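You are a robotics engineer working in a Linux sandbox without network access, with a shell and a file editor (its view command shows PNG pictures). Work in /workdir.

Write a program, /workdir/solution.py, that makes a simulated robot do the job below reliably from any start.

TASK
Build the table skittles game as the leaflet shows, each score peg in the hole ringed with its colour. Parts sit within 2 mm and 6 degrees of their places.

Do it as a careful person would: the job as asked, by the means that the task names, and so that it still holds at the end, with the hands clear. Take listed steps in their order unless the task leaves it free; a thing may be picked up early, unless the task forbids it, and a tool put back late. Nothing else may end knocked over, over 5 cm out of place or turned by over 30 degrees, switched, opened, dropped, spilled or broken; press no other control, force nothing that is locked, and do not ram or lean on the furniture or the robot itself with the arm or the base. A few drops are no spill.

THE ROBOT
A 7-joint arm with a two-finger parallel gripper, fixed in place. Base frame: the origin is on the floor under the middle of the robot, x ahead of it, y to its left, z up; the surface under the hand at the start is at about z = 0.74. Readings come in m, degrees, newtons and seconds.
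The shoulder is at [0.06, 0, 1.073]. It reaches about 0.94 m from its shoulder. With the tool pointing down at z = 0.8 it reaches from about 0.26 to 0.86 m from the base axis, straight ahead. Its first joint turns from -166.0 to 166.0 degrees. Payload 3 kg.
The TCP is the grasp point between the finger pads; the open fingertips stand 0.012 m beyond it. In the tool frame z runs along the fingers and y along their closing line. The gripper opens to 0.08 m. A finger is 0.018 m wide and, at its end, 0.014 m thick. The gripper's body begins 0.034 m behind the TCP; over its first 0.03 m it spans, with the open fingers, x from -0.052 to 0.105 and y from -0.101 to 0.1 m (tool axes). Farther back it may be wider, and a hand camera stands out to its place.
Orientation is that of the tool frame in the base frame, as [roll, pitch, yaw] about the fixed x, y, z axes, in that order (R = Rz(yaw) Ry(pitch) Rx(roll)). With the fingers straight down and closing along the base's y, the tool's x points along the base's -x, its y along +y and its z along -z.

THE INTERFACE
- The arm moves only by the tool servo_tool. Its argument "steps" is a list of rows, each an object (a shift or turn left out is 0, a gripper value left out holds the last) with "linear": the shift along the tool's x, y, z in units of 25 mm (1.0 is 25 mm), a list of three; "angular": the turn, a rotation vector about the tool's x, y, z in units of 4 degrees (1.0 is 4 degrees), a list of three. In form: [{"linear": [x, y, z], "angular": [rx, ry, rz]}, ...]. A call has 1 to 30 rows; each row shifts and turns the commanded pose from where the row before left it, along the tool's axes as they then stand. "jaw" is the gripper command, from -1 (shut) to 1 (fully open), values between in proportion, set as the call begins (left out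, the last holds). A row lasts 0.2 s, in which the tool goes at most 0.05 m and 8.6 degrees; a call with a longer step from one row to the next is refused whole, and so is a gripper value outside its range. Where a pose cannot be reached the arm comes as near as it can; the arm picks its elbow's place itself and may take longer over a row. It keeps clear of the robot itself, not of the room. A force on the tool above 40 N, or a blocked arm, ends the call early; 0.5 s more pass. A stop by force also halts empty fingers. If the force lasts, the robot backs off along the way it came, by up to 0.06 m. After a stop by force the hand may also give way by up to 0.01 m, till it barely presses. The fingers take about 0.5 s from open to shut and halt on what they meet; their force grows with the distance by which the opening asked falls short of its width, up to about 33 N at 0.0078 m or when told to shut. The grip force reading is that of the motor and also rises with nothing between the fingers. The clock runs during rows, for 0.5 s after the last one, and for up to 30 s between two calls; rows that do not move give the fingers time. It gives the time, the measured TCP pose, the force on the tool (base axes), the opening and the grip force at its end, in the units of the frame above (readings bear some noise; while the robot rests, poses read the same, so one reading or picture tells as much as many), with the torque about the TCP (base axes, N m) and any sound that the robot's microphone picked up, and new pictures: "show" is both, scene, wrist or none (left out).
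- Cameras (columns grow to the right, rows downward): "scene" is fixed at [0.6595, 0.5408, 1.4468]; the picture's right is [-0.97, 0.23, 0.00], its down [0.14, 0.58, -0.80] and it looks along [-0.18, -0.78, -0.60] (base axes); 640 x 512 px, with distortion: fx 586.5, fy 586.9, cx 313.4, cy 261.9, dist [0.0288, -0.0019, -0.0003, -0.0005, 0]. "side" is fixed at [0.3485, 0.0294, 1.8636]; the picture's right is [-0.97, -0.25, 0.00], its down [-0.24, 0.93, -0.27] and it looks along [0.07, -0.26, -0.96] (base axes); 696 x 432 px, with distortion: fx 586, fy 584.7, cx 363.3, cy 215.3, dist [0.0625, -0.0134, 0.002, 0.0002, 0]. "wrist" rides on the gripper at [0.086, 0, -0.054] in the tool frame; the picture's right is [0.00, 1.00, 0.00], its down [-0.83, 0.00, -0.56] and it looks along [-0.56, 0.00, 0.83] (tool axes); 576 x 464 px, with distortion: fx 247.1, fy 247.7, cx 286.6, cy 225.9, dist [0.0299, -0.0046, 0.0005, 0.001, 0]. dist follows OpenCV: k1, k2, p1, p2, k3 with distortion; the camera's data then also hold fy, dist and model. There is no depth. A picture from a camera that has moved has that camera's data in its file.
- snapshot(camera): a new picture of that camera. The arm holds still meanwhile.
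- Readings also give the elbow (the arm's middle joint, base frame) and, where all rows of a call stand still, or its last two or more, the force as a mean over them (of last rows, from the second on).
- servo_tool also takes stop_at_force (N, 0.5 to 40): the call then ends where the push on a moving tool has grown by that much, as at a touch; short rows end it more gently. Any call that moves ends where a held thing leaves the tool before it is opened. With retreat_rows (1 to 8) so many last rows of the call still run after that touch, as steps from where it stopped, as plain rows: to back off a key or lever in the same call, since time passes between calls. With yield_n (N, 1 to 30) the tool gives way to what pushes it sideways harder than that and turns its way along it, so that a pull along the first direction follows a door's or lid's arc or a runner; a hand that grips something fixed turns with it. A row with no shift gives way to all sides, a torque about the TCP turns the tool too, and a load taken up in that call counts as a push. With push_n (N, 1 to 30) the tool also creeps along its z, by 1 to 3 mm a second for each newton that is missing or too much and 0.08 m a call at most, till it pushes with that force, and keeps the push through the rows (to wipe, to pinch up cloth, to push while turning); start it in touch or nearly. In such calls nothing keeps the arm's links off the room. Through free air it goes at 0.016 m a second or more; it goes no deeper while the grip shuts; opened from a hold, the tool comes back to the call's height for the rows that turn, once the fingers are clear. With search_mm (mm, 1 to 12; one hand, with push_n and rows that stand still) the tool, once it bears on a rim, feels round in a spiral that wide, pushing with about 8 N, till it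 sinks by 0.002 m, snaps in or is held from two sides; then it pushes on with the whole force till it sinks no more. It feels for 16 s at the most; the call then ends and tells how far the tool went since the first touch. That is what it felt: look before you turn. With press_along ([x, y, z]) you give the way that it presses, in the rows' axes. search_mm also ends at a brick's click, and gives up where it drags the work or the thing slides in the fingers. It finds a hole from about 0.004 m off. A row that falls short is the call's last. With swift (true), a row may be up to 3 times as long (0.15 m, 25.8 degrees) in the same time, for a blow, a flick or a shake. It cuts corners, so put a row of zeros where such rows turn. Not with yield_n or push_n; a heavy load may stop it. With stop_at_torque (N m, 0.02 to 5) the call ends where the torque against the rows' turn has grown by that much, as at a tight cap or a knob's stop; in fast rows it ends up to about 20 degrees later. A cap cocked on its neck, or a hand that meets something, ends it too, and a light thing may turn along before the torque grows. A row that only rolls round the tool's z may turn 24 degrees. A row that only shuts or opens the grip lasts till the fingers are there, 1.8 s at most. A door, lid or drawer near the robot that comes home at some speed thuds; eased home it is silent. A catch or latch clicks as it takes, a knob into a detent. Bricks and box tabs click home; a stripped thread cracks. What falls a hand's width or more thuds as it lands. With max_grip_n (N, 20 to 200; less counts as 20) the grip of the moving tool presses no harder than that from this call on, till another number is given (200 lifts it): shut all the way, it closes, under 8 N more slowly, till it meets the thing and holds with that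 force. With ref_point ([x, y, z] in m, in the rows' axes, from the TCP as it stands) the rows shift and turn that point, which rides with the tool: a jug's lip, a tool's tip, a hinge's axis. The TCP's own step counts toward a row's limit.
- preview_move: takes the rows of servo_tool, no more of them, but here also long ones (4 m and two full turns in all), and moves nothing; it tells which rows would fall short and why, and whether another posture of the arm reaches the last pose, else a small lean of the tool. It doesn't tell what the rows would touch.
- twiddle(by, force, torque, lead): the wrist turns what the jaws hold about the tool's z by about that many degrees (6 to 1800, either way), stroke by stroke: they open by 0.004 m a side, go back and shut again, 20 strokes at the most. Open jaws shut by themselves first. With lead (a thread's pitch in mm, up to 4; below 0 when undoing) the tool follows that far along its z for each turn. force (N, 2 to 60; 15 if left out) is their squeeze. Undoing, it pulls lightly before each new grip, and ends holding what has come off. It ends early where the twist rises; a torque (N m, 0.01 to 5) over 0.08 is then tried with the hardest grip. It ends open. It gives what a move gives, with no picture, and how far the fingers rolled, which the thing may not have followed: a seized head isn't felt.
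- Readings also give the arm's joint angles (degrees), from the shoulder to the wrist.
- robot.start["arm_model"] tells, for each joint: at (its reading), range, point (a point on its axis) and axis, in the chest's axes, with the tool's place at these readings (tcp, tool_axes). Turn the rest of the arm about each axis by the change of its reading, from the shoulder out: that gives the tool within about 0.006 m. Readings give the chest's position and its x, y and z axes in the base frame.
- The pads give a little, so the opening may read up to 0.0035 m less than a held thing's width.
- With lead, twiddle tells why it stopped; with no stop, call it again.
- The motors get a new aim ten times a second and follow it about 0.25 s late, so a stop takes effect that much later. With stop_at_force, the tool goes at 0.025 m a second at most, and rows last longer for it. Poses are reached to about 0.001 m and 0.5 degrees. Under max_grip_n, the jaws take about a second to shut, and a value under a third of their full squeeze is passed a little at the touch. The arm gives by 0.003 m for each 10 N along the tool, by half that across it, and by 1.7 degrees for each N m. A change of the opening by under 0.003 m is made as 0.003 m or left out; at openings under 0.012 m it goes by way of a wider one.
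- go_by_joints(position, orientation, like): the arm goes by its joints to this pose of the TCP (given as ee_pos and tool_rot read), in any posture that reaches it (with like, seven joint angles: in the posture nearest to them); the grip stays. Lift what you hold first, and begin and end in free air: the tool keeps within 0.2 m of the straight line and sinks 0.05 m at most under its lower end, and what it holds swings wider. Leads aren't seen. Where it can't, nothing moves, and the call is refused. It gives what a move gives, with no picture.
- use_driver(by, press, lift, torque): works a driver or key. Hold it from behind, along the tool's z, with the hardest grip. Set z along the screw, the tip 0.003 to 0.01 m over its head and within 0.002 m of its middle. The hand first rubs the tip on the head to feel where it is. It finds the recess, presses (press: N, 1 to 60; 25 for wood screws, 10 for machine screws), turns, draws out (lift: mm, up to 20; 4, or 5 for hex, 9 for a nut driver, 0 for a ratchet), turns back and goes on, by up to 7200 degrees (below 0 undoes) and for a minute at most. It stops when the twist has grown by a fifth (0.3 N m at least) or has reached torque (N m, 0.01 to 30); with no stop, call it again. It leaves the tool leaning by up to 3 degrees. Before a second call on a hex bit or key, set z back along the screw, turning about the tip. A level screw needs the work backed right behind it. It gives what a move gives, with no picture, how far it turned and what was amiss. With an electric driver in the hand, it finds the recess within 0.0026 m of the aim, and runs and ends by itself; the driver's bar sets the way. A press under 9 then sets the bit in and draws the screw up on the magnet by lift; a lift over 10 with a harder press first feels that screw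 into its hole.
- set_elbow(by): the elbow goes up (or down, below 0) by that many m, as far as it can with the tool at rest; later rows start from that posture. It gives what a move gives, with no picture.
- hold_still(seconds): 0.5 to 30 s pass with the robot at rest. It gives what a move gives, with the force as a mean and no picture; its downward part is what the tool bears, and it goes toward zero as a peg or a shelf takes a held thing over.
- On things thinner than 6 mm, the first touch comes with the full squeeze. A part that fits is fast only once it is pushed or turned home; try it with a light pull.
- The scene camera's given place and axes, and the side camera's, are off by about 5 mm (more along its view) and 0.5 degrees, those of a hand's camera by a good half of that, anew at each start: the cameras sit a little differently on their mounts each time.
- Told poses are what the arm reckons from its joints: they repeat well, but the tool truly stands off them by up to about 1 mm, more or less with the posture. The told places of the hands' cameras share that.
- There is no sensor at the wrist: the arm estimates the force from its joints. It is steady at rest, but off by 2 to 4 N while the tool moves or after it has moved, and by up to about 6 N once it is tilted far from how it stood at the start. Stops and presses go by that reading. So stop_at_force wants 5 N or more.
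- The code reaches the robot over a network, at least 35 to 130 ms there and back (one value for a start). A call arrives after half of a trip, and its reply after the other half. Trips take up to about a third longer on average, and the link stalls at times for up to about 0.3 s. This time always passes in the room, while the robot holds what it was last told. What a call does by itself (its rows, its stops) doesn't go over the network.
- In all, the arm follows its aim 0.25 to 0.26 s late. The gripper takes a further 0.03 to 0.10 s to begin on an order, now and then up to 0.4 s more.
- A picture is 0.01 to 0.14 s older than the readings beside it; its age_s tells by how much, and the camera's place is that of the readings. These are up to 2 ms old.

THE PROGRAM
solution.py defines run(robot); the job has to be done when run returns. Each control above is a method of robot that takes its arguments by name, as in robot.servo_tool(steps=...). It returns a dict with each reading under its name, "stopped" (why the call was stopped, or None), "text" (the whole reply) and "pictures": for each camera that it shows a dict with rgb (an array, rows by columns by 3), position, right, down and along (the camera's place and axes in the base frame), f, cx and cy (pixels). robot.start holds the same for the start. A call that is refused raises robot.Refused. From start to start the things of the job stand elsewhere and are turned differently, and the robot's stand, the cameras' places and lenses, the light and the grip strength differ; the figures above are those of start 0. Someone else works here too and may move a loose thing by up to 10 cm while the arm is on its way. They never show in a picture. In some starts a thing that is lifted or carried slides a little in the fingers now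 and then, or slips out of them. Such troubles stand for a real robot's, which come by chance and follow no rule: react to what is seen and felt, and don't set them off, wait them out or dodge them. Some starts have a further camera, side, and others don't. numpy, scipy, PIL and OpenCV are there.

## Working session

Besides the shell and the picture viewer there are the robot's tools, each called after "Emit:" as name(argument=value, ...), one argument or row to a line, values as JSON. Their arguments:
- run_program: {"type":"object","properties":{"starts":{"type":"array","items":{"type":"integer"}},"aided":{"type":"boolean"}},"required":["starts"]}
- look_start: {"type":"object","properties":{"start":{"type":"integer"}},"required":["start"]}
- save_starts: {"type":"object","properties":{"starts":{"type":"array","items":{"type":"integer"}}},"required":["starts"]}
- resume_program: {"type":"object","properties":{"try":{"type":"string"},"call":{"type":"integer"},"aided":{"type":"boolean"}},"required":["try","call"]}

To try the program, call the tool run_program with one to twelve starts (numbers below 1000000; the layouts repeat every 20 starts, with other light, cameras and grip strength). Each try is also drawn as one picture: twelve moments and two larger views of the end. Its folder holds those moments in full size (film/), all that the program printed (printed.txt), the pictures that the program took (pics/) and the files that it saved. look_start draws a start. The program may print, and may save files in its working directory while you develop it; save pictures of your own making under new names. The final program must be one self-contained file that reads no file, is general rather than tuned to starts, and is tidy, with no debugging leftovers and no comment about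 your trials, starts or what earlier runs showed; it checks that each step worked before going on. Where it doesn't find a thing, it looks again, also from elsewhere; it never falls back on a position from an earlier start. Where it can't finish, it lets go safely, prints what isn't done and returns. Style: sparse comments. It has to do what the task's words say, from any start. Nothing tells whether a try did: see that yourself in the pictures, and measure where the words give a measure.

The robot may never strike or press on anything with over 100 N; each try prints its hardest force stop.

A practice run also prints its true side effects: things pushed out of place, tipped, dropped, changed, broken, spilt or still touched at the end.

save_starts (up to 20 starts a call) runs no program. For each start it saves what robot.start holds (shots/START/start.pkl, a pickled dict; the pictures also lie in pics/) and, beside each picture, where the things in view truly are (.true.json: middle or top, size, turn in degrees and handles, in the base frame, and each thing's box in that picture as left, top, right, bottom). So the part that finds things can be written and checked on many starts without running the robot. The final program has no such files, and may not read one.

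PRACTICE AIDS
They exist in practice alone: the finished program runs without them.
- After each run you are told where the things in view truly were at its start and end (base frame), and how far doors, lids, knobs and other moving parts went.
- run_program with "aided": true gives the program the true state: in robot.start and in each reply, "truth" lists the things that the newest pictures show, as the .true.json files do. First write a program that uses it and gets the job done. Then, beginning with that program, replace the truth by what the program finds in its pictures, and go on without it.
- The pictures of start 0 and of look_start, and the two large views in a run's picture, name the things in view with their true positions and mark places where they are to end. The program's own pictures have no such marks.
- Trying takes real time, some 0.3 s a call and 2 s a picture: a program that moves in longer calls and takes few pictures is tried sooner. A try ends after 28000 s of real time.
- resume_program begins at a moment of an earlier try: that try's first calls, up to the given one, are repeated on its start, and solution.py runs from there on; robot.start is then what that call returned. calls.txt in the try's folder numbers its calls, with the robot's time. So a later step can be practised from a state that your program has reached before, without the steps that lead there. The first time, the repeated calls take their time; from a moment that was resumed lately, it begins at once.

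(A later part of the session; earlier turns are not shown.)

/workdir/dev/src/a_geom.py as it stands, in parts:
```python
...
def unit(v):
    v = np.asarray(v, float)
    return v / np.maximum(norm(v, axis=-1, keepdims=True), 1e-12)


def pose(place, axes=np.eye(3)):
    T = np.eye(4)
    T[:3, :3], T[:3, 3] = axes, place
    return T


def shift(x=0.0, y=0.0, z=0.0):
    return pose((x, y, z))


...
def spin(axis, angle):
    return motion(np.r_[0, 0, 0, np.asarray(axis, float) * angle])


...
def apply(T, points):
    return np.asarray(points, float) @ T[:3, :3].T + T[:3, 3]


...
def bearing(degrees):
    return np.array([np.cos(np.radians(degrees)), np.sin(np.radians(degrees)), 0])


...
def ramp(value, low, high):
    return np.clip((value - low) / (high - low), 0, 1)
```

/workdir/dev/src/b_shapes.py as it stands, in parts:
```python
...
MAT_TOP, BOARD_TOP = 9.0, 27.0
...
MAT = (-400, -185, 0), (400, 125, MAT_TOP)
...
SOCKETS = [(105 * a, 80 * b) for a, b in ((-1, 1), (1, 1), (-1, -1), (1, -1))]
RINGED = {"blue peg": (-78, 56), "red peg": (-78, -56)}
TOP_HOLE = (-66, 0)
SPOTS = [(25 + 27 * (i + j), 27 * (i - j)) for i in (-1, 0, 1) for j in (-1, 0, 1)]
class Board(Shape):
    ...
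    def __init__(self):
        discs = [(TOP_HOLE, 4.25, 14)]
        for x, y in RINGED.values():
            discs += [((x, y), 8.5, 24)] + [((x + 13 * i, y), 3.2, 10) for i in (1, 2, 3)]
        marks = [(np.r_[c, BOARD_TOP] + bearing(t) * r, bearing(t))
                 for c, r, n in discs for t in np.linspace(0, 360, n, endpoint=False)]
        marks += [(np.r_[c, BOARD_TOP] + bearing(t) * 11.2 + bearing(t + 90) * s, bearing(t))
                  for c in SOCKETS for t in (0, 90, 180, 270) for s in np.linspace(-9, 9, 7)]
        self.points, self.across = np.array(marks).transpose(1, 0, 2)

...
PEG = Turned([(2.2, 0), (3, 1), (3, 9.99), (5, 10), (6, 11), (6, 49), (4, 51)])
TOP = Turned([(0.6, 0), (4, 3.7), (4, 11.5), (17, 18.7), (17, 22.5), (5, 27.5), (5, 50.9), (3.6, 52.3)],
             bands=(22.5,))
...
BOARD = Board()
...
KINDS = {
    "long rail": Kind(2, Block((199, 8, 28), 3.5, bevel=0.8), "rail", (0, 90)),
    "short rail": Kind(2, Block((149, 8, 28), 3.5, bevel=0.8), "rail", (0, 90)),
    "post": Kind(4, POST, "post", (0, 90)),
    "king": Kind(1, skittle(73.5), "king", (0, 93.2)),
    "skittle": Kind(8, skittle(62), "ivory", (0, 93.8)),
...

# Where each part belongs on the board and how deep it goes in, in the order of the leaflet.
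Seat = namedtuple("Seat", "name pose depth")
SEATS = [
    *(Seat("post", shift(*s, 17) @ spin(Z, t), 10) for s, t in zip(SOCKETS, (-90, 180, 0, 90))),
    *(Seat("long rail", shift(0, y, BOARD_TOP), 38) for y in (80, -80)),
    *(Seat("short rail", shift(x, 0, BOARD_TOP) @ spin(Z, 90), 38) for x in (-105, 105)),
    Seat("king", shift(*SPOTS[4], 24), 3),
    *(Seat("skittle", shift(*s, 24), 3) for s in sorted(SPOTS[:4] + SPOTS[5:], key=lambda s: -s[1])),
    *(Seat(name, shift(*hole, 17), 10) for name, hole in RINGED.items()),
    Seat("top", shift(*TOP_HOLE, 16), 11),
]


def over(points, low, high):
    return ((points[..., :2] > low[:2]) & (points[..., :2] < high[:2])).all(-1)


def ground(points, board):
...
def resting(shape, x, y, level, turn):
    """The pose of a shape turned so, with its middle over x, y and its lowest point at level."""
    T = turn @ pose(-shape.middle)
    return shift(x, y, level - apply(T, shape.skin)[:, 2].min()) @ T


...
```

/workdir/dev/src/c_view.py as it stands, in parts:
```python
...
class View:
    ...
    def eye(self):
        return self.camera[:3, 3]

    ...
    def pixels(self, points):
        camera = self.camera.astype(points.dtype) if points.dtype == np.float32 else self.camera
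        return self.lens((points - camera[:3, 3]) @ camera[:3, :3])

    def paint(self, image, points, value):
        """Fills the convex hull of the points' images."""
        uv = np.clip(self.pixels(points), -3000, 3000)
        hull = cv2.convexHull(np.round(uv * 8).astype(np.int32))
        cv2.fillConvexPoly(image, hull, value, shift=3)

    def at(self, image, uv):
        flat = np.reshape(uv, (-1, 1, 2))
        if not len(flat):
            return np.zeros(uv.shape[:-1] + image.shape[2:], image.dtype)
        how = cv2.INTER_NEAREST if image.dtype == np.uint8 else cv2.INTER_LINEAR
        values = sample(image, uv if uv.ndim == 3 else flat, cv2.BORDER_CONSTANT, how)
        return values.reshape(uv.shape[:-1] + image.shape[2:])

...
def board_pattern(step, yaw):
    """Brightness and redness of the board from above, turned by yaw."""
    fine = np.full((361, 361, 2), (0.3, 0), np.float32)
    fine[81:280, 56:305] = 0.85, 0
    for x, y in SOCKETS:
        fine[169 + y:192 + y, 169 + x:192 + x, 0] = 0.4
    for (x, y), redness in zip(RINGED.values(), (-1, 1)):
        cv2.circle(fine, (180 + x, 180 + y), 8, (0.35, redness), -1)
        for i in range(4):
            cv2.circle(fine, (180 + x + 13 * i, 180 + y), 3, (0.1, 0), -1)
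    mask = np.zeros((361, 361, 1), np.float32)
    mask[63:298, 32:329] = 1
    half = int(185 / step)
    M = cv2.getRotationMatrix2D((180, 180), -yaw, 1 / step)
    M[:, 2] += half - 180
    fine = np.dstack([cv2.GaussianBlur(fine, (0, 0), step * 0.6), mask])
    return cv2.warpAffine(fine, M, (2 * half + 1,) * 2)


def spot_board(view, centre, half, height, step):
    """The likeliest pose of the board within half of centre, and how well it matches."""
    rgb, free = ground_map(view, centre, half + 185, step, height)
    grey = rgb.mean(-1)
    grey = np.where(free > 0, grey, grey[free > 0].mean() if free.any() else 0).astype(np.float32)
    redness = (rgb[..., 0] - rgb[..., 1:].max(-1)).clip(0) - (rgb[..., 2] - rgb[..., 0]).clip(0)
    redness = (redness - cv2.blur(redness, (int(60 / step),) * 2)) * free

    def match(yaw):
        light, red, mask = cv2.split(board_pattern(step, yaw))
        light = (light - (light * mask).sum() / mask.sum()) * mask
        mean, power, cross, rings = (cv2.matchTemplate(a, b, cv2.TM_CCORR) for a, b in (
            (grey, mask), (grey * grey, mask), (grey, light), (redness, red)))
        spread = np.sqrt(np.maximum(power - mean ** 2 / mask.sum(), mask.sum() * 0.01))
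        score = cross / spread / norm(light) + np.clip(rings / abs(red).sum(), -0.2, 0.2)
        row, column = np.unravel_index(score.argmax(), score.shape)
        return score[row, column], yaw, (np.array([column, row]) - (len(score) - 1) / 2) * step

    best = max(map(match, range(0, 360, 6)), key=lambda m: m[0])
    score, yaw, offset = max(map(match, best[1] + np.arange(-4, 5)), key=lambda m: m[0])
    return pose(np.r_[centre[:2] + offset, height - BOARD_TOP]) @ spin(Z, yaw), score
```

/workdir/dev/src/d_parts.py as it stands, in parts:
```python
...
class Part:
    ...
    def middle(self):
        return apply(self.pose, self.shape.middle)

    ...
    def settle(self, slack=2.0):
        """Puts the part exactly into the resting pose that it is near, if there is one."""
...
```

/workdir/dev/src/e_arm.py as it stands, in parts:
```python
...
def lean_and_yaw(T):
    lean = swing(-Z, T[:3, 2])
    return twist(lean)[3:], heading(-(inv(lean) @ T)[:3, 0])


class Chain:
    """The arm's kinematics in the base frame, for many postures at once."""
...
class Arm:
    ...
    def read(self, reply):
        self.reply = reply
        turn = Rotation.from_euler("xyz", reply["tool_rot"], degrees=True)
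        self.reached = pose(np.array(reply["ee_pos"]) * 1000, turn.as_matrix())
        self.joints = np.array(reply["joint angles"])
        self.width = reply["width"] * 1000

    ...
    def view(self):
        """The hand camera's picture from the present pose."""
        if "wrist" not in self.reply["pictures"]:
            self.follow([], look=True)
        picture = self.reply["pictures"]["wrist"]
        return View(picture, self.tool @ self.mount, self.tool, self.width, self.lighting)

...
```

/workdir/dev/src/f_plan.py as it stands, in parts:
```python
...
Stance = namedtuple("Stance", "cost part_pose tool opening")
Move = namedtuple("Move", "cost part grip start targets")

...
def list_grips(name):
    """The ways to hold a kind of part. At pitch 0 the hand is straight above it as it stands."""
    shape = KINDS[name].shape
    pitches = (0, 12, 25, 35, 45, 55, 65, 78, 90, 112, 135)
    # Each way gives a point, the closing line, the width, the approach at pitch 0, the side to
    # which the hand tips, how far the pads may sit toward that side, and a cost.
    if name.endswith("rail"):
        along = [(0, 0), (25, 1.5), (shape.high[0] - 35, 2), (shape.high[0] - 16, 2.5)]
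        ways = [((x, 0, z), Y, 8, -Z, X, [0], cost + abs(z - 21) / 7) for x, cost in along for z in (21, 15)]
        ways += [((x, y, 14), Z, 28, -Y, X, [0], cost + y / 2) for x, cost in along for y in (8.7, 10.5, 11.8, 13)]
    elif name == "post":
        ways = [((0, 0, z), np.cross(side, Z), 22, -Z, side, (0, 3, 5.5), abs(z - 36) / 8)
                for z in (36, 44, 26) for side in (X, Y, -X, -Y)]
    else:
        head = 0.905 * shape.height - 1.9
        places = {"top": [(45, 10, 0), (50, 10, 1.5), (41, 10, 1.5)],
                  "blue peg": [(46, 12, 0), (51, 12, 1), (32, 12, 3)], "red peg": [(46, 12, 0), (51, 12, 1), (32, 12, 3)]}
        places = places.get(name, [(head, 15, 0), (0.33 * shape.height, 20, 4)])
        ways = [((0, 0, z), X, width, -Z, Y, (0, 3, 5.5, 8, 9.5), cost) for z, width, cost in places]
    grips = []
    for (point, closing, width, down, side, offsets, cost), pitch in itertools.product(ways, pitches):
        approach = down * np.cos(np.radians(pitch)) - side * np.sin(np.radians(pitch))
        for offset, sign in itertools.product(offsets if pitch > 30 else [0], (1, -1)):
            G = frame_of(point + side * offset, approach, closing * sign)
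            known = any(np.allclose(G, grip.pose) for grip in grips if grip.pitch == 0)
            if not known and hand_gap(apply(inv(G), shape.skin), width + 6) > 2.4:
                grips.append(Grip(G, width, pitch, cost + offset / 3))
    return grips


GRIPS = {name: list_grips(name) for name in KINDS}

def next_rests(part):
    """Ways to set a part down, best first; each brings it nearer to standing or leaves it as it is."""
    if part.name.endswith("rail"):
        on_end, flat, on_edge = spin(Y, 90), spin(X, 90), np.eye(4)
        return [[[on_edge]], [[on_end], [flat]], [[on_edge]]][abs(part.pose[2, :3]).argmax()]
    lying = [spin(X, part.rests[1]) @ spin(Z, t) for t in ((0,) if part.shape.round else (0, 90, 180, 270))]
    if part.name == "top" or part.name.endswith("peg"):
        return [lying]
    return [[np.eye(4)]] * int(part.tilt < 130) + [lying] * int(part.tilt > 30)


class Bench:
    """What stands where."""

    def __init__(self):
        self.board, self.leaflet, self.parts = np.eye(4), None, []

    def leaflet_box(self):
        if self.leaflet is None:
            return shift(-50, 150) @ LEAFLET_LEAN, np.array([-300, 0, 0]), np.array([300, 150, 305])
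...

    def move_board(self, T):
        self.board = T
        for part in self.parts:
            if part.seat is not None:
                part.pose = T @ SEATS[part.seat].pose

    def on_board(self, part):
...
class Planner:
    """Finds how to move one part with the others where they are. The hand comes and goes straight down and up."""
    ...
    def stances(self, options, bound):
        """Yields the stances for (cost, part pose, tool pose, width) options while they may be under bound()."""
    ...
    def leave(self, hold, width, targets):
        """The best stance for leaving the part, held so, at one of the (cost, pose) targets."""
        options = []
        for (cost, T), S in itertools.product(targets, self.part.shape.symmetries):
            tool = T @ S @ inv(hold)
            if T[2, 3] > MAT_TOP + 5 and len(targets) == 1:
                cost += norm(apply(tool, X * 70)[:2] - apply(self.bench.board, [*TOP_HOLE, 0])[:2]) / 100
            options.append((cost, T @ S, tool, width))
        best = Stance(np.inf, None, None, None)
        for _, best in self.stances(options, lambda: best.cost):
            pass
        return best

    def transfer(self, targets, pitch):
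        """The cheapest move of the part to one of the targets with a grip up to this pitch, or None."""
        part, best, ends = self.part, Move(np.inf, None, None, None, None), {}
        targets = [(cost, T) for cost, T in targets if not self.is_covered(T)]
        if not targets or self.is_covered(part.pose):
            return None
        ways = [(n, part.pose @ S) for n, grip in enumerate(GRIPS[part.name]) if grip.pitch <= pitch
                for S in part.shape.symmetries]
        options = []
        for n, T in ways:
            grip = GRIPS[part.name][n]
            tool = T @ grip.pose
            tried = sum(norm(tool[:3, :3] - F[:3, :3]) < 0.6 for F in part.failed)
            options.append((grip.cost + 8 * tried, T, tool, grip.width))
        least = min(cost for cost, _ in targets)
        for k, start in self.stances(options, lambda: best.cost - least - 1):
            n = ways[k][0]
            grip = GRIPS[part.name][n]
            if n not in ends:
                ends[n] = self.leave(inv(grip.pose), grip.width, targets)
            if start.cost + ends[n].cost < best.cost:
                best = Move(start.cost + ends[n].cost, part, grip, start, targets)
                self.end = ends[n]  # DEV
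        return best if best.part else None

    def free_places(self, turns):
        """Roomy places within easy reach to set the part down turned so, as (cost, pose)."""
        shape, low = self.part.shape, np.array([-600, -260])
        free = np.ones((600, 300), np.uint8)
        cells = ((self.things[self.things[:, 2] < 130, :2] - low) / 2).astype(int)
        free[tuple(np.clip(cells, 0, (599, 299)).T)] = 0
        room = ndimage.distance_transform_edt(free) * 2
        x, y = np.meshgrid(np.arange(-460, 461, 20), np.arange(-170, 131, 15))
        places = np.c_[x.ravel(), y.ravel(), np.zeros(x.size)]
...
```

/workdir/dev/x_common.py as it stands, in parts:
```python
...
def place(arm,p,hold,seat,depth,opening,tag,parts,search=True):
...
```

View /workdir/v/rings.png

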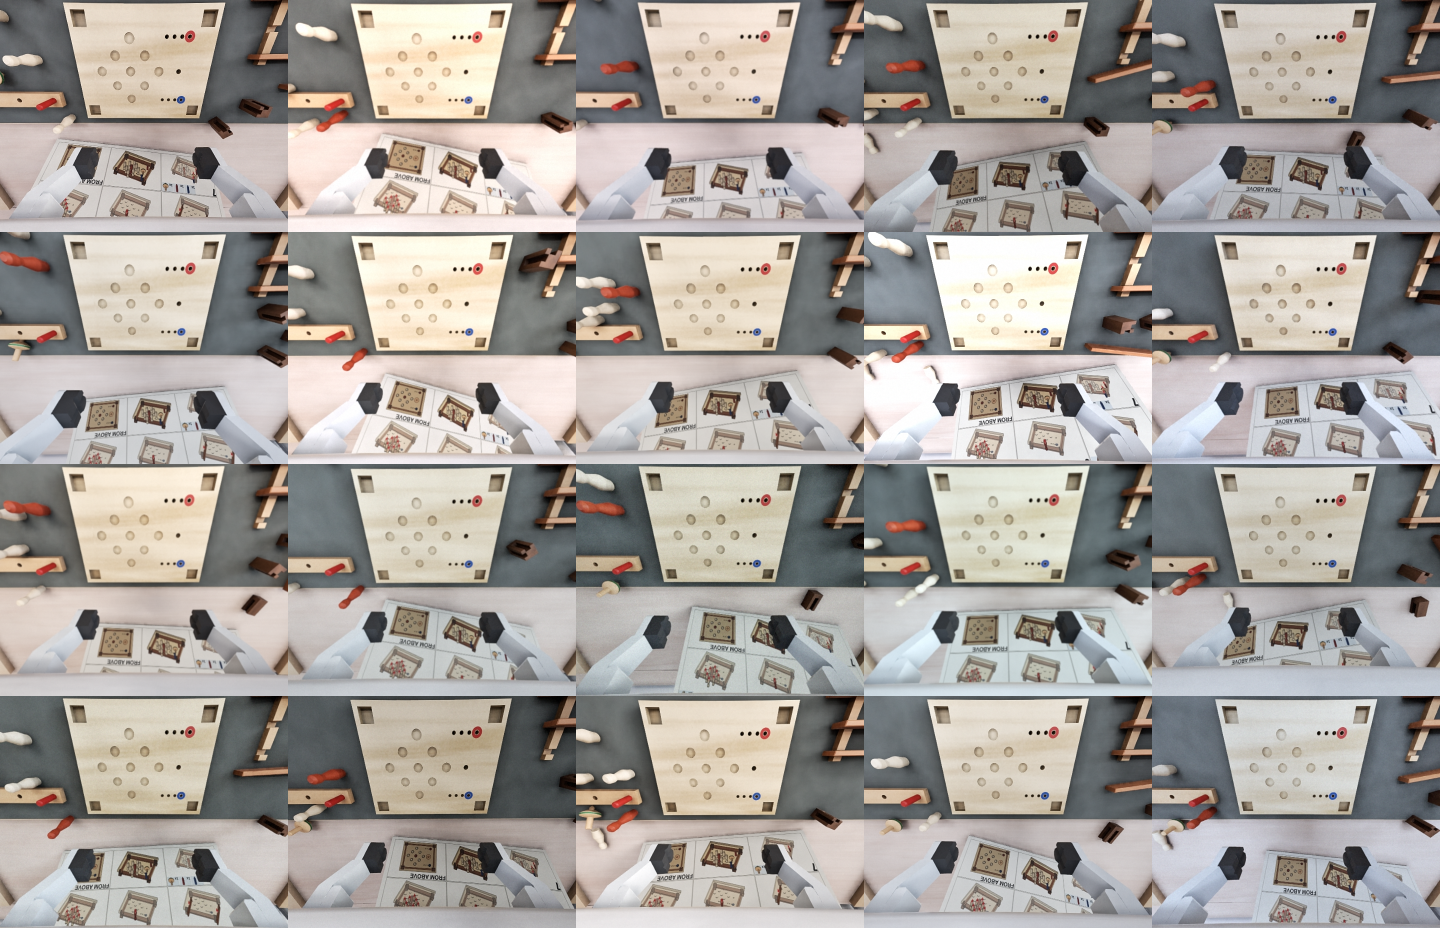

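```bash
cd /workdir; cp -r dev/src dev/src_old2; python3 - <<'E'
import re
def sub(f,a,b,n=1):
    s=open(f).read(); assert a in s,(f,a); open(f,'w').write(s.replace(a,b) if n==0 else s.replace(a,b,n))
f='dev/src/b_shapes.py'
sub(f,'RINGED = {"blue peg": (-78, 56), "red peg": (-78, -56)}','RINGED = [(-78, 56), (-78, -56)]')
sub(f,'''        discs = [(TOP_HOLE, 4.25, 14)]
        for x, y in RINGED.values():''','''        discs = [(TOP_HOLE, 4.25, 14)] + [(spot, 8.65, 15) for spot in SPOTS]
        for x, y in RINGED:''')
s=open(f).read()
a=s.index('# Where each part belongs');b=s.index('def over(')
s=s[:a]+'''Seat = namedtuple("Seat", "name pose depth")


def list_seats(pegs):
    """Where each part belongs on the board and how deep it goes in, in the order of the leaflet."""
    return [
        *(Seat("post", shift(*s, 17) @ spin(Z, t), 10) for s, t in zip(SOCKETS, (-90, 180, 0, 90))),
        *(Seat("long rail", shift(0, y, BOARD_TOP), 38) for y in (80, -80)),
        *(Seat("short rail", shift(x, 0, BOARD_TOP) @ spin(Z, 90), 38) for x in (-105, 105)),
        Seat("king", shift(*SPOTS[4], 24), 3),
        *(Seat("skittle", shift(*s, 24), 3) for s in sorted(SPOTS[:4] + SPOTS[5:])),
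        *(Seat(name, shift(*hole, 17), 10) for name, hole in zip(pegs, RINGED)),
        Seat("top", shift(*TOP_HOLE, 16), 11)]


'''+s[b:]
open(f,'w').write(s)
f='dev/src/c_view.py'
sub(f,'"""Brightness and redness of the board from above, turned by yaw."""','"""Brightness and colourfulness of the board from above, turned by yaw."""')
sub(f,'''    for (x, y), redness in zip(RINGED.values(), (-1, 1)):
        cv2.circle(fine, (180 + x, 180 + y), 8, (0.35, redness), -1)''','''    for x, y in RINGED:
        cv2.circle(fine, (180 + x, 180 + y), 8, (0.35, 1), -1)''')
sub(f,'''    redness = (rgb[..., 0] - rgb[..., 1:].max(-1)).clip(0) - (rgb[..., 2] - rgb[..., 0]).clip(0)
    redness = (redness - cv2.blur(redness, (int(60 / step),) * 2)) * free
''','''    vivid = (rgb[..., 0] - rgb[..., 1:].max(-1)).clip(0) + (rgb[..., 2] - rgb[..., 0]).clip(0)
    vivid = (vivid - cv2.blur(vivid, (int(60 / step),) * 2)) * free
''')
sub(f,'light, red, mask = cv2.split','light, paint, mask = cv2.split')
sub(f,'(redness, red)))','(vivid, paint)))')
sub(f,'rings / abs(red).sum()','rings / paint.sum()')
open(f,'a').write('''

def read_rings(views):
    """The names of the pegs that belong in the two ringed holes."""
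    redness = []
    for hole in RINGED:
        ring = np.array([np.r_[hole, BOARD_TOP] + bearing(t) * 6 for t in range(0, 360, 20)])
        red, _, blue = np.vstack([view.at(view.rgb, view.pixels(ring)) for view in views]).T
        redness.append((red - blue).mean())
    return ["blue peg", "red peg"] if redness[0] < redness[1] else ["red peg", "blue peg"]
''')

f='dev/src/f_plan.py'
sub(f,'''        places = {"top": [(45, 10, 0), (50, 10, 1.5), (41, 10, 1.5)],
                  "blue peg": [(46, 12, 0), (51, 12, 1), (32, 12, 3)], "red peg": [(46, 12, 0), (51, 12, 1), (32, 12, 3)]}
        places = places.get(name, [(head, 15, 0), (0.33 * shape.height, 20, 4)])
''','''        places = {TOP: [(45, 10, 0), (50, 10, 1.5), (41, 10, 1.5)], PEG: [(46, 12, 0), (52.5, 12, 1), (32, 12, 3)]}
        places = places.get(shape, [(head, 15, 0), (0.33 * shape.height, 20, 4)])
''')
s=open(f).read()
a=s.index('def next_rests');b=s.index('class Bench')
s=s[:a]+'''def next_rests(part):
    """Ways to set a part down, with their costs: nearer to standing, or else as it lies now."""
    if part.name.endswith("rail"):
        on_end, flat, on_edge = [spin(Y, 90)], [spin(X, 90)], [np.eye(4)]
        return [[(10, on_edge)], [(10, on_end), (22, flat)], [(22, on_edge)]][abs(part.pose[2, :3]).argmax()]
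    lying = [spin(X, part.rests[1]) @ spin(Z, t) for t in ((0,) if part.shape.round else (0, 90, 180, 270))]
    if part.shape in (PEG, TOP):
        return [(22, lying)]
    return [(10 if part.tilt > 30 else 22, [np.eye(4)]), (10 if part.tilt > 130 else 28, lying)]


'''+s[b:]
s=s.replace('self.board, self.leaflet, self.parts = np.eye(4), None, []','self.board, self.leaflet, self.seats, self.parts = np.eye(4), None, [], []')
s=s.replace('''    def move_board(self, T):
        self.board = T
        for part in self.parts:
            if part.seat is not None:
                part.pose = T @ SEATS[part.seat].pose
''','''    def loose(self):
        return [part for part in self.parts if part.seat is None]

    def missing(self):
        """How many parts of each kind have no known place."""
        return Counter({name: kind.count for name, kind in KINDS.items()}) - Counter(p.name for p in self.parts)

    def seat_pose(self, seat):
        return self.board @ self.seats[seat].pose

    def move_board(self, T):
        self.board = T
        for part in self.parts:
            if part.seat is not None:
                part.pose = self.seat_pose(part.seat)
''')
a=s.index('        options = []\n        for (cost, T), S in itertools.product(targets');b=s.index('        best = Stance(np.inf')
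s=s[:a]+'''        options = [(cost, T @ S, T @ S @ inv(hold), width) for cost, T in targets for S in self.part.shape.symmetries]
'''+s[b:]
a=s.index('    def free_places')
s=s[:a]+'''    def regrip_cost(self, T):
        """How hard it is to take the part up again from the pose T and bring it nearer to standing."""
        tilt = Part(self.part.name, T).tilt
        low, high = (0, 0) if tilt < 10 else (0, 25) if tilt < 60 else (35, 55)
        options = [(grip.cost, T @ S, T @ S @ grip.pose, grip.width) for grip in GRIPS[self.part.name]
                   if low <= grip.pitch <= high for S in self.part.shape.symmetries[::1 + self.part.shape.round]]
        return next(self.stances(options, lambda: 25), (0, Stance(25, None, None, None)))[1].cost

    def free_places(self, turns):
        """Roomy places within easy reach to set the part down turned so, as (cost, pose)."""
        shape, low = self.part.shape, np.array([-600, -260])
        free = np.ones((600, 300), np.uint8)
        cells = ((self.things[self.things[:, 2] < 130, :2] - low) / 2).astype(int)
        free[tuple(np.clip(cells, 0, (599, 299)).T)] = 0
        room = ndimage.distance_transform_edt(free) * 2
        x, y = np.meshgrid(np.arange(-460, 461, 20), np.arange(-170, 131, 15))
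        places = np.c_[x.ravel(), y.ravel(), np.zeros(x.size)]
        places = places[~over(apply(inv(self.bench.board), places), BOARD.low, BOARD.high)]
        effort = abs(norm((places - self.arm.shoulder)[:, :2], axis=1) - 540) / 60
        effort += norm(places - self.part.middle, axis=1) / 250 + 3 * ramp(-places[:, 1], 110, 170)
        targets = []
        for turn in turns:
            plain = shape.round and turn[2, 2] > 0.99
            for yaw in range(0, 1 if plain else 180 if self.part.name.endswith("rail") else 360, 30):
                T = resting(shape, 0, 0, 0, spin(Z, yaw) @ turn)
                skin = apply(T, shape.skin[::7])
                cells = ((places[:, None, :2] + skin[:, :2] - low) / 2).astype(int)
                gap = room[tuple(np.clip(cells, 0, (599, 299)).transpose(2, 0, 1))].min(1)
                footing = places[:, None] + (skin + unit(skin * [1, 1, 0]) * 8)
                on_mat = over(footing, *MAT)
                costs = effort + 150 / np.maximum(gap - 8, 1) + 1.5 * ~on_mat[:, 0]
                costs[(gap < 14) | (on_mat.any(1) != on_mat.all(1)) | (footing[..., 1].min(1) < -205)] = np.inf
                for _ in range(12 if plain else 5 // len(turns) + 1):
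                    k = costs.argmin()
                    if costs[k] < 30:
                        target = pose(places[k] + Z * MAT_TOP * on_mat[k, 0]) @ T
                        targets.append((costs[k] + self.regrip_cost(target), target))
                    costs[norm(places - places[k], axis=1) < 70] = np.inf
        return targets


def best_move(arm, bench, parts, seat):
    """The cheapest move of one of these parts, to the seat if it fits there or else to a free place."""
    ways = []
    for part in parts:
        planner = Planner(arm, bench, part)
        ways += [(extra, planner, turns, 180) for extra, turns in next_rests(part)]
        if part.name == bench.seats[seat].name:
            steep = 8 if part.shape in (PEG, TOP) else 25
            ways += [(extra, planner, None, pitch) for extra, pitch in ((0, 0), (4, 25), (steep, 90))]
    best, least = None, np.inf
    for extra, planner, turns, pitch in sorted(ways, key=lambda way: way[0]):
        if extra >= least:
            break
        move = planner.transfer(planner.free_places(turns) if turns else [(0, bench.seat_pose(seat))], pitch)
        if move and extra + move.cost < least:
            best, least = move._replace(seat=None if turns else seat), extra + move.cost
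            best_move.end = planner.end  # DEV
    return best
'''
s=s.replace('"cost part grip start targets")','"cost part grip start targets seat")').replace('Move(np.inf, None, None, None, None), {}','Move(np.inf, None, None, None, None, None), {}').replace('part, grip, start, targets)','part, grip, start, targets, None)')
open(f,'w').write(s)
E
cat > dev/t_plan.py <<'E'
exec(open('/workdir/dev/lib.py').read())
class FakeArm(Arm):
    def __init__(s,w): s.chain=Chain(w['start']);s.frame=w['frame'];s.mount=w['mount']
def world(n):
    w=pickle.load(open(f'/workdir/surv/w{n}.pkl','rb'));b=Bench();b.leaflet=w['leaflet'];b.parts=[Part(*p) for p in w['parts']]
    b.seats=list_seats(['blue peg','red peg'])
    for p in b.parts: p.settle()
    return FakeArm(w),b
def desc(arm,st): 
    l,y=lean_and_yaw(st.tool);return 'L%d o%d c%.0f'%(norm(l),st.opening,st.cost)
if __name__=='__main__':
  for n in map(int,sys.argv[1:]):
    arm,b=world(n);t0=time.time();worst=0
    for k,seat in enumerate(b.seats):
        for tr in range(5):
            pl=[p for p in b.loose() if p.name==seat.name];t1=time.time()
            move=best_move(arm,b,pl,k);worst=max(worst,time.time()-t1)
            if not move: print(n,k,seat.name,'NO PLAN',[(p.middle.round(),round(p.tilt)) for p in pl]);pl[0].seat=k;pl[0].pose=seat.pose;break
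            p=move.part;end=best_move.end
            if move.seat is None or move.cost>9 or move.grip.pitch: print(n,k,seat.name,p.middle.round(),'t%d'%p.tilt,'p%d'%move.grip.pitch,move.grip.pose[:3,3].round(),'|',desc(arm,move.start),'|',desc(arm,end),'%s t%d'%(end.part_pose[:2,3].round(),Part(p.name,end.part_pose).tilt) if move.seat is None else 'SEAT')
            p.pose=end.part_pose
            if move.seat is not None: p.seat=k;break
            p.settle()
    print(n,'%.0fs worst %.0f'%(time.time()-t0,worst),flush=True)
E
cat dev/t_board.py; export OMP_NUM_THREADS=1; (python3 dev/t_plan.py 0 1 2 3 4 5 6 7 8 9 > /tmp/p1.txt 2>&1 & python3 dev/t_plan.py 10 11 12 13 14 15 16 17 18 19 > /tmp/p2.txt 2>&1; wait); cat /tmp/p1.txt /tmp/p2.txt
```

```text
exec(open('/workdir/dev/lib.py').read())
for s in sys.argv[1:]:
    d=pickle.load(open(f'/workdir/shots/{s}/start.pkl','rb'))
    b=[o for c in d['pictures'] for o in json.load(open(f'/workdir/shots/{s}/pics/000_{c}.true.json'))['things'] if o['name']=='skittle table'][0]
    out=[];t=time.time()
    for c,p in d['pictures'].items():
        if c=='wrist':continue
        T,sc=spot_board(View(p,told_camera(p)),np.array([300,0.]),750,767,4)
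        out.append(f"{c} {sc:.2f} {(T[:2,3]-np.array(b['centre'][:2])*1000).round()} {wrap(heading(T[:3,0])-b['yaw']):.0f}")
    print(s,out,round(time.time()-t,1))
0 9s worst 2
1 1 post [-268.  104.   33.] t0 p12 [ 0.  0. 36.] | L11 o36 c0 | L11 o36 c0 SEAT
1 2 post [-341.   26.   33.] t0 p12 [ 0.  0. 36.] | L12 o36 c0 | L11 o36 c0 SEAT
1 3 post [-354.  122.   33.] t0 p35 [ 0.  0. 44.] | L34 o36 c3 | L35 o36 c2 SEAT
1 7 short rail NO PLAN [(array([-429.,   35.,   19.]), 6)]
1 14s worst 4
2 8s worst 2
3 16 skittle [360. 182.   9.] t93 p90 [ 0.  6. 54.] | L3 o29 c2 | L3 o29 c9 [269. -65.] t93
3 16 skittle [300. -65.  18.] t93 p45 [ 0.  8. 54.] | L48 o29 c7 | L45 o29 c6 [320. -65.] t0
3 11s worst 2
4 3 post [-156.  175.   11.] t90 p90 [ 0.  3. 36.] | L0 o36 c1 | L0 o36 c9 [-300.   61.] t90
4 3 post [-300.   85.   20.] t90 p45 [ 0.  6. 36.] | L45 o36 c5 | L45 o36 c7 [-300.  100.] t0
4 7 short rail [-408.   82.   14.] t0 p0 [58.  0. 21.] | L0 o22 c3 | L0 o22 c3 [-300.   85.] t0
4 14s worst 3
5 3 post [-440.   27.   24.] t0 p12 [ 0.  0. 36.] | L12 o36 c0 | L11 o36 c0 SEAT
5 19 top [274.  96.  27.] t49 p25 [ 0.  0. 45.] | L24 o24 c2 | L24 o24 c1 SEAT
5 9s worst 2
6 7 short rail [-433.   51.    4.] t89 p45 [40. 12. 14.] | L45 o42 c11 | L45 o42 c15 [-448. -117.] t90
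6 7 short rail [-460. -110.   74.] t90 p35 [25.  0. 21.] | L54 o22 c7 | L35 o22 c8 [-460. -110.] t0
6 18s worst 7
7 2 post [-443.   27.   24.] t0 p25 [ 0.  0. 36.] | L25 o36 c1 | L24 o36 c1 SEAT
7 3 post [-269.  113.   33.] t0 p25 [ 0.  0. 36.] | L25 o36 c1 | L24 o36 c1 SEAT
7 9s worst 2
8 7 short rail [-254.  102.   23.] t0 p25 [58.  0. 21.] | L25 o22 c5 | L24 o22 c5 [-260.   55.] t0
8 15 skittle [363. 167.   9.] t93 p90 [ 0.  6. 54.] | L3 o29 c2 | L3 o29 c8 [ 375. -122.] t93
8 15 skittle [360. -95.  18.] t93 p45 [ 0.  8. 54.] | L48 o29 c7 | L45 o29 c5 [ 380. -110.] t0
8 16 skittle [199. 186.   9.] t93 p90 [ 0.  6. 54.] | L3 o29 c2 | L3 o29 c8 [ 375. -122.] t93
8 16 skittle [360. -95.  18.] t93 p45 [ 0.  8. 54.] | L48 o29 c7 | L45 o29 c5 [ 380. -110.] t0
8 20s worst 5
9 3 post [-435.   76.   11.] t89 p112 [ 0.  6. 26.] | L22 o36 c5 | L21 o36 c11 [-239.   82.] t90
9 3 post [-260.   70.   20.] t90 p45 [ 0.  6. 36.] | L45 o36 c5 | L45 o36 c9 [220. -80.] t0
9 7 short rail [-415.  -33.    6.] t79 p45 [58. 13. 14.] | L45 o42 c13 | L44 o42 c14 [-193.   58.] t90
9 7 short rail [-200.   70.   84.] t90 p45 [58.  0. 21.] | L45 o22 c6 | L45 o22 c9 [-280.   70.] t0
9 24s worst 7
10 3 post [-281.  174.   11.] t90 p112 [ 0. -6. 26.] | L21 o36 c4 | L21 o36 c11 [-199.   97.] t90
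10 3 post [-220.   85.   20.] t90 p45 [ 0. -6. 44.] | L45 o36 c6 | L44 o36 c9 [-220.   85.] t0
10 13s worst 3
11 8s worst 2
12 3 post [-231.  158.   11.] t90 p90 [ 0.  3. 36.] | L0 o36 c1 | L0 o36 c8 [-208.  106.] t90
12 3 post [-220.   85.   20.] t90 p45 [ 0.  6. 36.] | L45 o36 c5 | L44 o36 c7 [-220.   85.] t0
12 14 skittle [ 175. -157.   40.] t0 p25 [ 0.  0. 54.] | L24 o29 c1 | L24 o29 c1 SEAT
12 15 skittle [493.  49.   9.] t93 p90 [ 0.  3. 20.] | L3 o34 c5 | L3 o34 c8 [391. -65.] t93
12 15 skittle [360. -65.  18.] t93 p45 [ 0.  8. 54.] | L48 o29 c7 | L45 o29 c6 [380. -80.] t0
12 16 skittle [454. 101.   9.] t93 p90 [ 0. 10. 54.] | L3 o24 c6 | L3 o29 c9 [391. -65.] t93
12 16 skittle [360. -65.  18.] t93 p45 [ 0.  8. 54.] | L48 o29 c7 | L45 o29 c6 [380. -80.] t0
12 19s worst 4
13 8s worst 2
14 3 post [-316.  179.   11.] t90 p112 [ 0. -6. 36.] | L21 o36 c3 | L21 o36 c10 [236. -65.] t90
14 3 post [260. -65.  20.] t90 p45 [ 0. -6. 36.] | L45 o36 c10 | L45 o36 c6 [260. -65.] t0
14 16 skittle [171. 170.   9.] t93 p90 [ 0.  6. 54.] | L3 o29 c2 | L3 o29 c8 [391. -80.] t93
14 16 skittle [360. -80.  18.] t93 p45 [ 0.  8. 54.] | L48 o29 c7 | L45 o29 c5 [380. -95.] t0
14 15s worst 3
15 2 post [-433. -147.   11.] t90 p90 [ 0.  3. 36.] | L0 o36 c1 | L0 o36 c12 [-448.  -89.] t90
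15 2 post [-460. -110.   11.] t90 p45 [ 0.  6. 36.] | L45 o36 c5 | L45 o36 c10 [-220.  100.] t0
15 3 post NO PLAN [(array([-439.,  119.,   11.]), 90)]
15 5 long rail [-271. -148.   26.] t8 p0 [84.  0. 21.] | L8 o22 c4 | L0 o22 c7 [-280.   85.] t0
15 14 skittle [  56. -183.   40.] t0 p12 [ 0.  0. 54.] | L11 o29 c1 | L11 o29 c0 SEAT
15 15 skittle [ 220. -179.   40.] t0 p25 [ 0.  0. 54.] | L24 o29 c1 | L24 o29 c1 SEAT
15 16 skittle [442. -73.   9.] t93 p90 [ 0.  6. 54.] | L3 o29 c2 | L3 o29 c10 [ 329. -110.] t93
15 16 skittle [ 360. -110.   18.] t93 p45 [ 0.  8. 54.] | L48 o29 c7 | L45 o29 c7 [ 380. -110.] t0
15 24s worst 5
16 3 post [-353.  122.   33.] t0 p12 [ 0.  0. 36.] | L12 o36 c0 | L11 o36 c0 SEAT
16 7 short rail [-419.   -5.   10.] t81 p45 [25. 10. 14.] | L42 o42 c10 | L44 o42 c13 [-453. -122.] t90
16 7 short rail [-460. -110.   74.] t90 p55 [58.  0. 21.] | L35 o22 c5 | L54 o22 c10 [-460. -110.] t0
16 16 skittle [249.  86.  40.] t0 p12 [ 0.  0. 54.] | L11 o29 c0 | L11 o29 c0 SEAT
16 17 blue peg [330.  60.  39.] t0 p12 [ 0.  0. 52.] | L11 o26 c1 | L11 o21 c3 SEAT
16 19 top [303. 132.  26.] t0 p25 [ 0.  0. 45.] | L25 o24 c2 | L24 o24 c1 SEAT
16 18s worst 8
17 2 post [-441.   96.   24.] t0 p12 [ 0.  0. 36.] | L12 o36 c0 | L11 o36 c0 SEAT
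17 3 post [-437.  -78.   11.] t90 p90 [ 0.  3. 36.] | L0 o36 c1 | L0 o36 c10 [-312.  106.] t90
17 3 post [-300.   85.   20.] t90 p45 [ 0.  6. 36.] | L44 o36 c5 | L45 o36 c9 [-280.   70.] t0
17 16 skittle [309. 178.   9.] t93 p90 [ 0.  6. 54.] | L3 o29 c2 | L3 o29 c9 [391. -65.] t93
17 16 skittle [360. -65.  18.] t93 p45 [ 0.  8. 54.] | L48 o29 c7 | L45 o29 c6 [380. -65.] t0
17 19 top [285. 103.  27.] t48 p12 [ 0.  0. 45.] | L37 o24 c2 | L11 o24 c1 SEAT
17 16s worst 3
18 3 post [-258.  159.   11.] t90 p90 [ 3.  0. 36.] | L0 o36 c1 | L0 o36 c11 [-460.  -86.] t90
18 3 post [-460. -110.   11.] t90 p45 [ 6.  0. 36.] | L45 o36 c5 | L45 o36 c9 [-460. -110.] t0
18 8 king [  74. -182.   46.] t0 p25 [ 0.  0. 65.] | L24 o29 c3 | L24 o29 c1 SEAT
18 15 skittle [ 219. -146.   40.] t0 p25 [ 0.  0. 54.] | L24 o29 c1 | L24 o29 c1 SEAT
18 16 skittle [456.  -1.   9.] t93 p90 [ 0.  6. 54.] | L3 o29 c2 | L3 o29 c9 [391. -65.] t93
18 16 skittle [360. -65.  18.] t93 p45 [ 0.  8. 54.] | L48 o29 c7 | L45 o29 c6 [380. -65.] t0
18 17s worst 3
19 2 post [-428.  -56.   11.] t89 p90 [-3.  0. 26.] | L0 o36 c2 | L0 o36 c11 [-448.  -44.] t90
19 2 post [-460.  -65.   11.] t90 p45 [-6.  0. 36.] | L45 o36 c5 | L45 o36 c10 [-300.  100.] t0
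19 3 post [-448.   65.   11.] t89 p112 [-6.  0. 36.] | L22 o36 c3 | L21 o36 c12 [-348.  106.] t90
19 3 post [-360.   85.   20.] t90 p90 [-3.  0. 36.] | L0 o36 c2 | L0 o36 c11 [-319.   97.] t90
19 3 post [-340.   85.   20.] t90 p90 [-3.  0. 36.] | L0 o36 c1 | L0 o36 c11 [-319.   97.] t90
19 3 post [-340.   85.   20.] t90 p90 [-3.  0. 36.] | L0 o36 c1 | L0 o36 c11 [-319.   97.] t90
19 3 post [-340.   85.   20.] t90 p90 [-3.  0. 36.] | L0 o36 c1 | L0 o36 c11 [-319.   97.] t90
19 15 skittle [ 201. -181.   40.] t0 p12 [ 0.  0. 54.] | L11 o29 c1 | L11 o29 c0 SEAT
19 16 skittle [349. 188.   9.] t93 p90 [ 0.  6. 54.] | L3 o29 c2 | L3 o29 c9 [391. -65.] t93
19 16 skittle [360. -65.  18.] t93 p45 [ 0.  8. 54.] | L48 o29 c7 | L45 o29 c6 [380. -65.] t0
19 36s worst 6
```

```bash
cd /workdir; ls runs/014_start0 runs/014_start0/pics | head -30; head -5 runs/014_start0/calls.txt | cut -c1-300; cat runs/014_start0/pics/$(ls runs/014_start0/pics | grep json | sed -n 5p) | head -c 700; python3 - <<'E'
import pickle,numpy as np
for n in range(20):
    w=pickle.load(open(f'/workdir/surv/w{n}.pkl','rb'));print(n,w['frame'][:3,3].round(),round(np.degrees(np.arctan2(w['frame'][1,0],w['frame'][0,0]))),np.round(w['start']['chest position'],3),np.round(w['start']['ee_pos'],2))
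E
python3 dev/t_board.py $(seq 0 19)
```

```text
runs/014_start0:
calls.txt
film
film.png
log.pkl
pics
printed.txt
solution.py

runs/014_start0/pics:
000_scene.json
000_scene.png
000_side.json
000_side.png
000_wrist.json
000_wrist.png
008_wrist.json
008_wrist.png
011_wrist.json
011_wrist.png
015_wrist.json
015_wrist.png
017_wrist.json
017_wrist.png
023_wrist.json
023_wrist.png
028_wrist.json
028_wrist.png
032_wrist.json
032_wrist.png
1 5.2 s servo_tool
2 6.8 s go_by_joints
3 8.3 s servo_tool
4 10.5 s servo_tool
5 11.9 s servo_tool
{"position": [0.6057, -0.3144, 0.8838], "right": [-0.7062, -0.708, -0.003], "down": [-0.5869, 0.5831, 0.5617], "along": [-0.396, 0.3984, -0.8273], "f": 247.1, "cx": 286.6, "cy": 225.9, "fy": 247.7, "dist": [0.0299, -0.0046, 0.0005, 0.001, 0], "model": "radial", "age_s": 0.049}0 [ 414. -272.  740.] -135 [ 0.    -0.     1.073] [ 0.16 -0.5   1.09]
1 [585. 250. 740.] -90 [-0.     0.     1.073] [0.37 0.41 1.06]
2 [308. 449. 739.] -45 [ 0.    -0.     1.073] [0.51 0.19 1.05]
3 [344. 413. 740.] -45 [0.    0.    1.073] [0.21 0.34 1.09]
4 [520. 237. 740.] -45 [-0.    -0.     1.073] [ 0.47 -0.11  1.03]
5 [342. 485. 741.] -45 [0.    0.    1.073] [-0.01  0.53  1.03]
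6 [413. 484. 739.] -45 [0.    0.    1.073] [0.36 0.35 1.08]
7 [379. 520. 740.] -45 [ 0.    -0.     1.073] [0.31 0.37 1.09]
8 [ 409. -349.  740.] -134 [-0.    -0.     1.073] [ 0.38 -0.22  1.03]
9 [343. 484. 741.] -45 [-0.    -0.     1.073] [0.14 0.4  1.02]
10 [342. 485. 740.] -45 [-0.     0.     1.073] [0.5  0.2  1.02]
11 [415. 484. 741.] -45 [-0.     0.     1.073] [0.16 0.53 1.09]
12 [ 413. -272.  740.] -135 [ 0.    -0.     1.073] [ 0.19 -0.33  1.03]
13 [379. 378. 740.] -45 [-0.     0.     1.073] [0.47 0.12 1.01]
14 [379. 448. 741.] -45 [-0.    -0.     1.073] [0.4  0.28 1.03]
15 [535. 200. 740.] -90 [-0.    -0.     1.073] [ 0.38 -0.05  1.08]
16 [587. 382. 740.] -46 [-0.    -0.     1.073] [0.31 0.44 1.08]
17 [307. 449. 740.] -45 [0.    0.    1.073] [0.45 0.13 1.07]
18 [486. 100. 740.] -90 [0.    0.    1.073] [0.44 0.29 1.09]
19 [307. 449. 739.] -45 [-0.    -0.     1.073] [0.27 0.48 1.08]
0 ['scene 1.01 [4. 2.] -1', 'side 1.11 [8. 6.] 0'] 0.9
1 ['scene 1.01 [ -7. -16.] 0', 'side 1.10 [1. 4.] 0'] 0.9
2 ['scene 1.11 [ 2. 13.] 1', 'side 1.06 [ 2. -3.] 1'] 1.0
3 ['scene 1.02 [-5. -8.] -1', 'side 1.07 [3. 0.] 0'] 0.9
4 ['scene 1.07 [-2.  9.] 0', 'side 1.07 [ 2. -3.] 0'] 0.9
5 ['scene 1.10 [-5. 14.] 0', 'side 1.08 [ 7. -2.] -1'] 0.9
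6 ['scene 1.07 [  4. -18.] 0', 'side 1.05 [ 0. -2.] 0'] 0.9
7 ['scene 1.00 [-20.  14.] 0', 'side 0.76 [8. 2.] 0'] 0.9
8 ['scene 0.91 [ 9. 16.] 1', 'side 0.68 [ -3. 184.] 19'] 1.0
9 ['scene 1.05 [-5.  6.] -1', 'side 1.06 [-1.  2.] -1'] 1.0
10 ['scene 1.11 [-5.  6.] 0', 'side 1.05 [-1. -2.] 0'] 1.0
11 ['scene 0.93 [0. 2.] 0', 'side 0.80 [4. 2.] 0'] 0.9
12 ['scene 0.91 [ 0. 18.] -1', 'side 1.05 [-4.  6.] 0'] 0.9
13 ['scene 0.95 [-12.  -8.] -1', 'side 1.08 [0. 8.] 0'] 0.9
14 ['scene 0.88 [-20.   5.] -1', 'side 0.69 [-460.  289.] 179'] 1.0
15 ['scene 1.12 [-1.  2.] -1', 'side 1.08 [ 3. -2.] 0'] 0.9
16 ['scene 1.00 [ 3. 16.] -1', 'side 1.08 [-5.  0.] 0'] 0.9
17 ['scene 0.98 [-6. -3.] -1', 'side 1.07 [ 2. -7.] 0'] 0.9
18 ['scene 0.99 [-7. -2.] -1', 'side 1.10 [-3. 10.] -1'] 1.0
19 ['scene 1.01 [-18. -11.] -1', 'side 0.69 [ 22. 141.] -76'] 1.0
```

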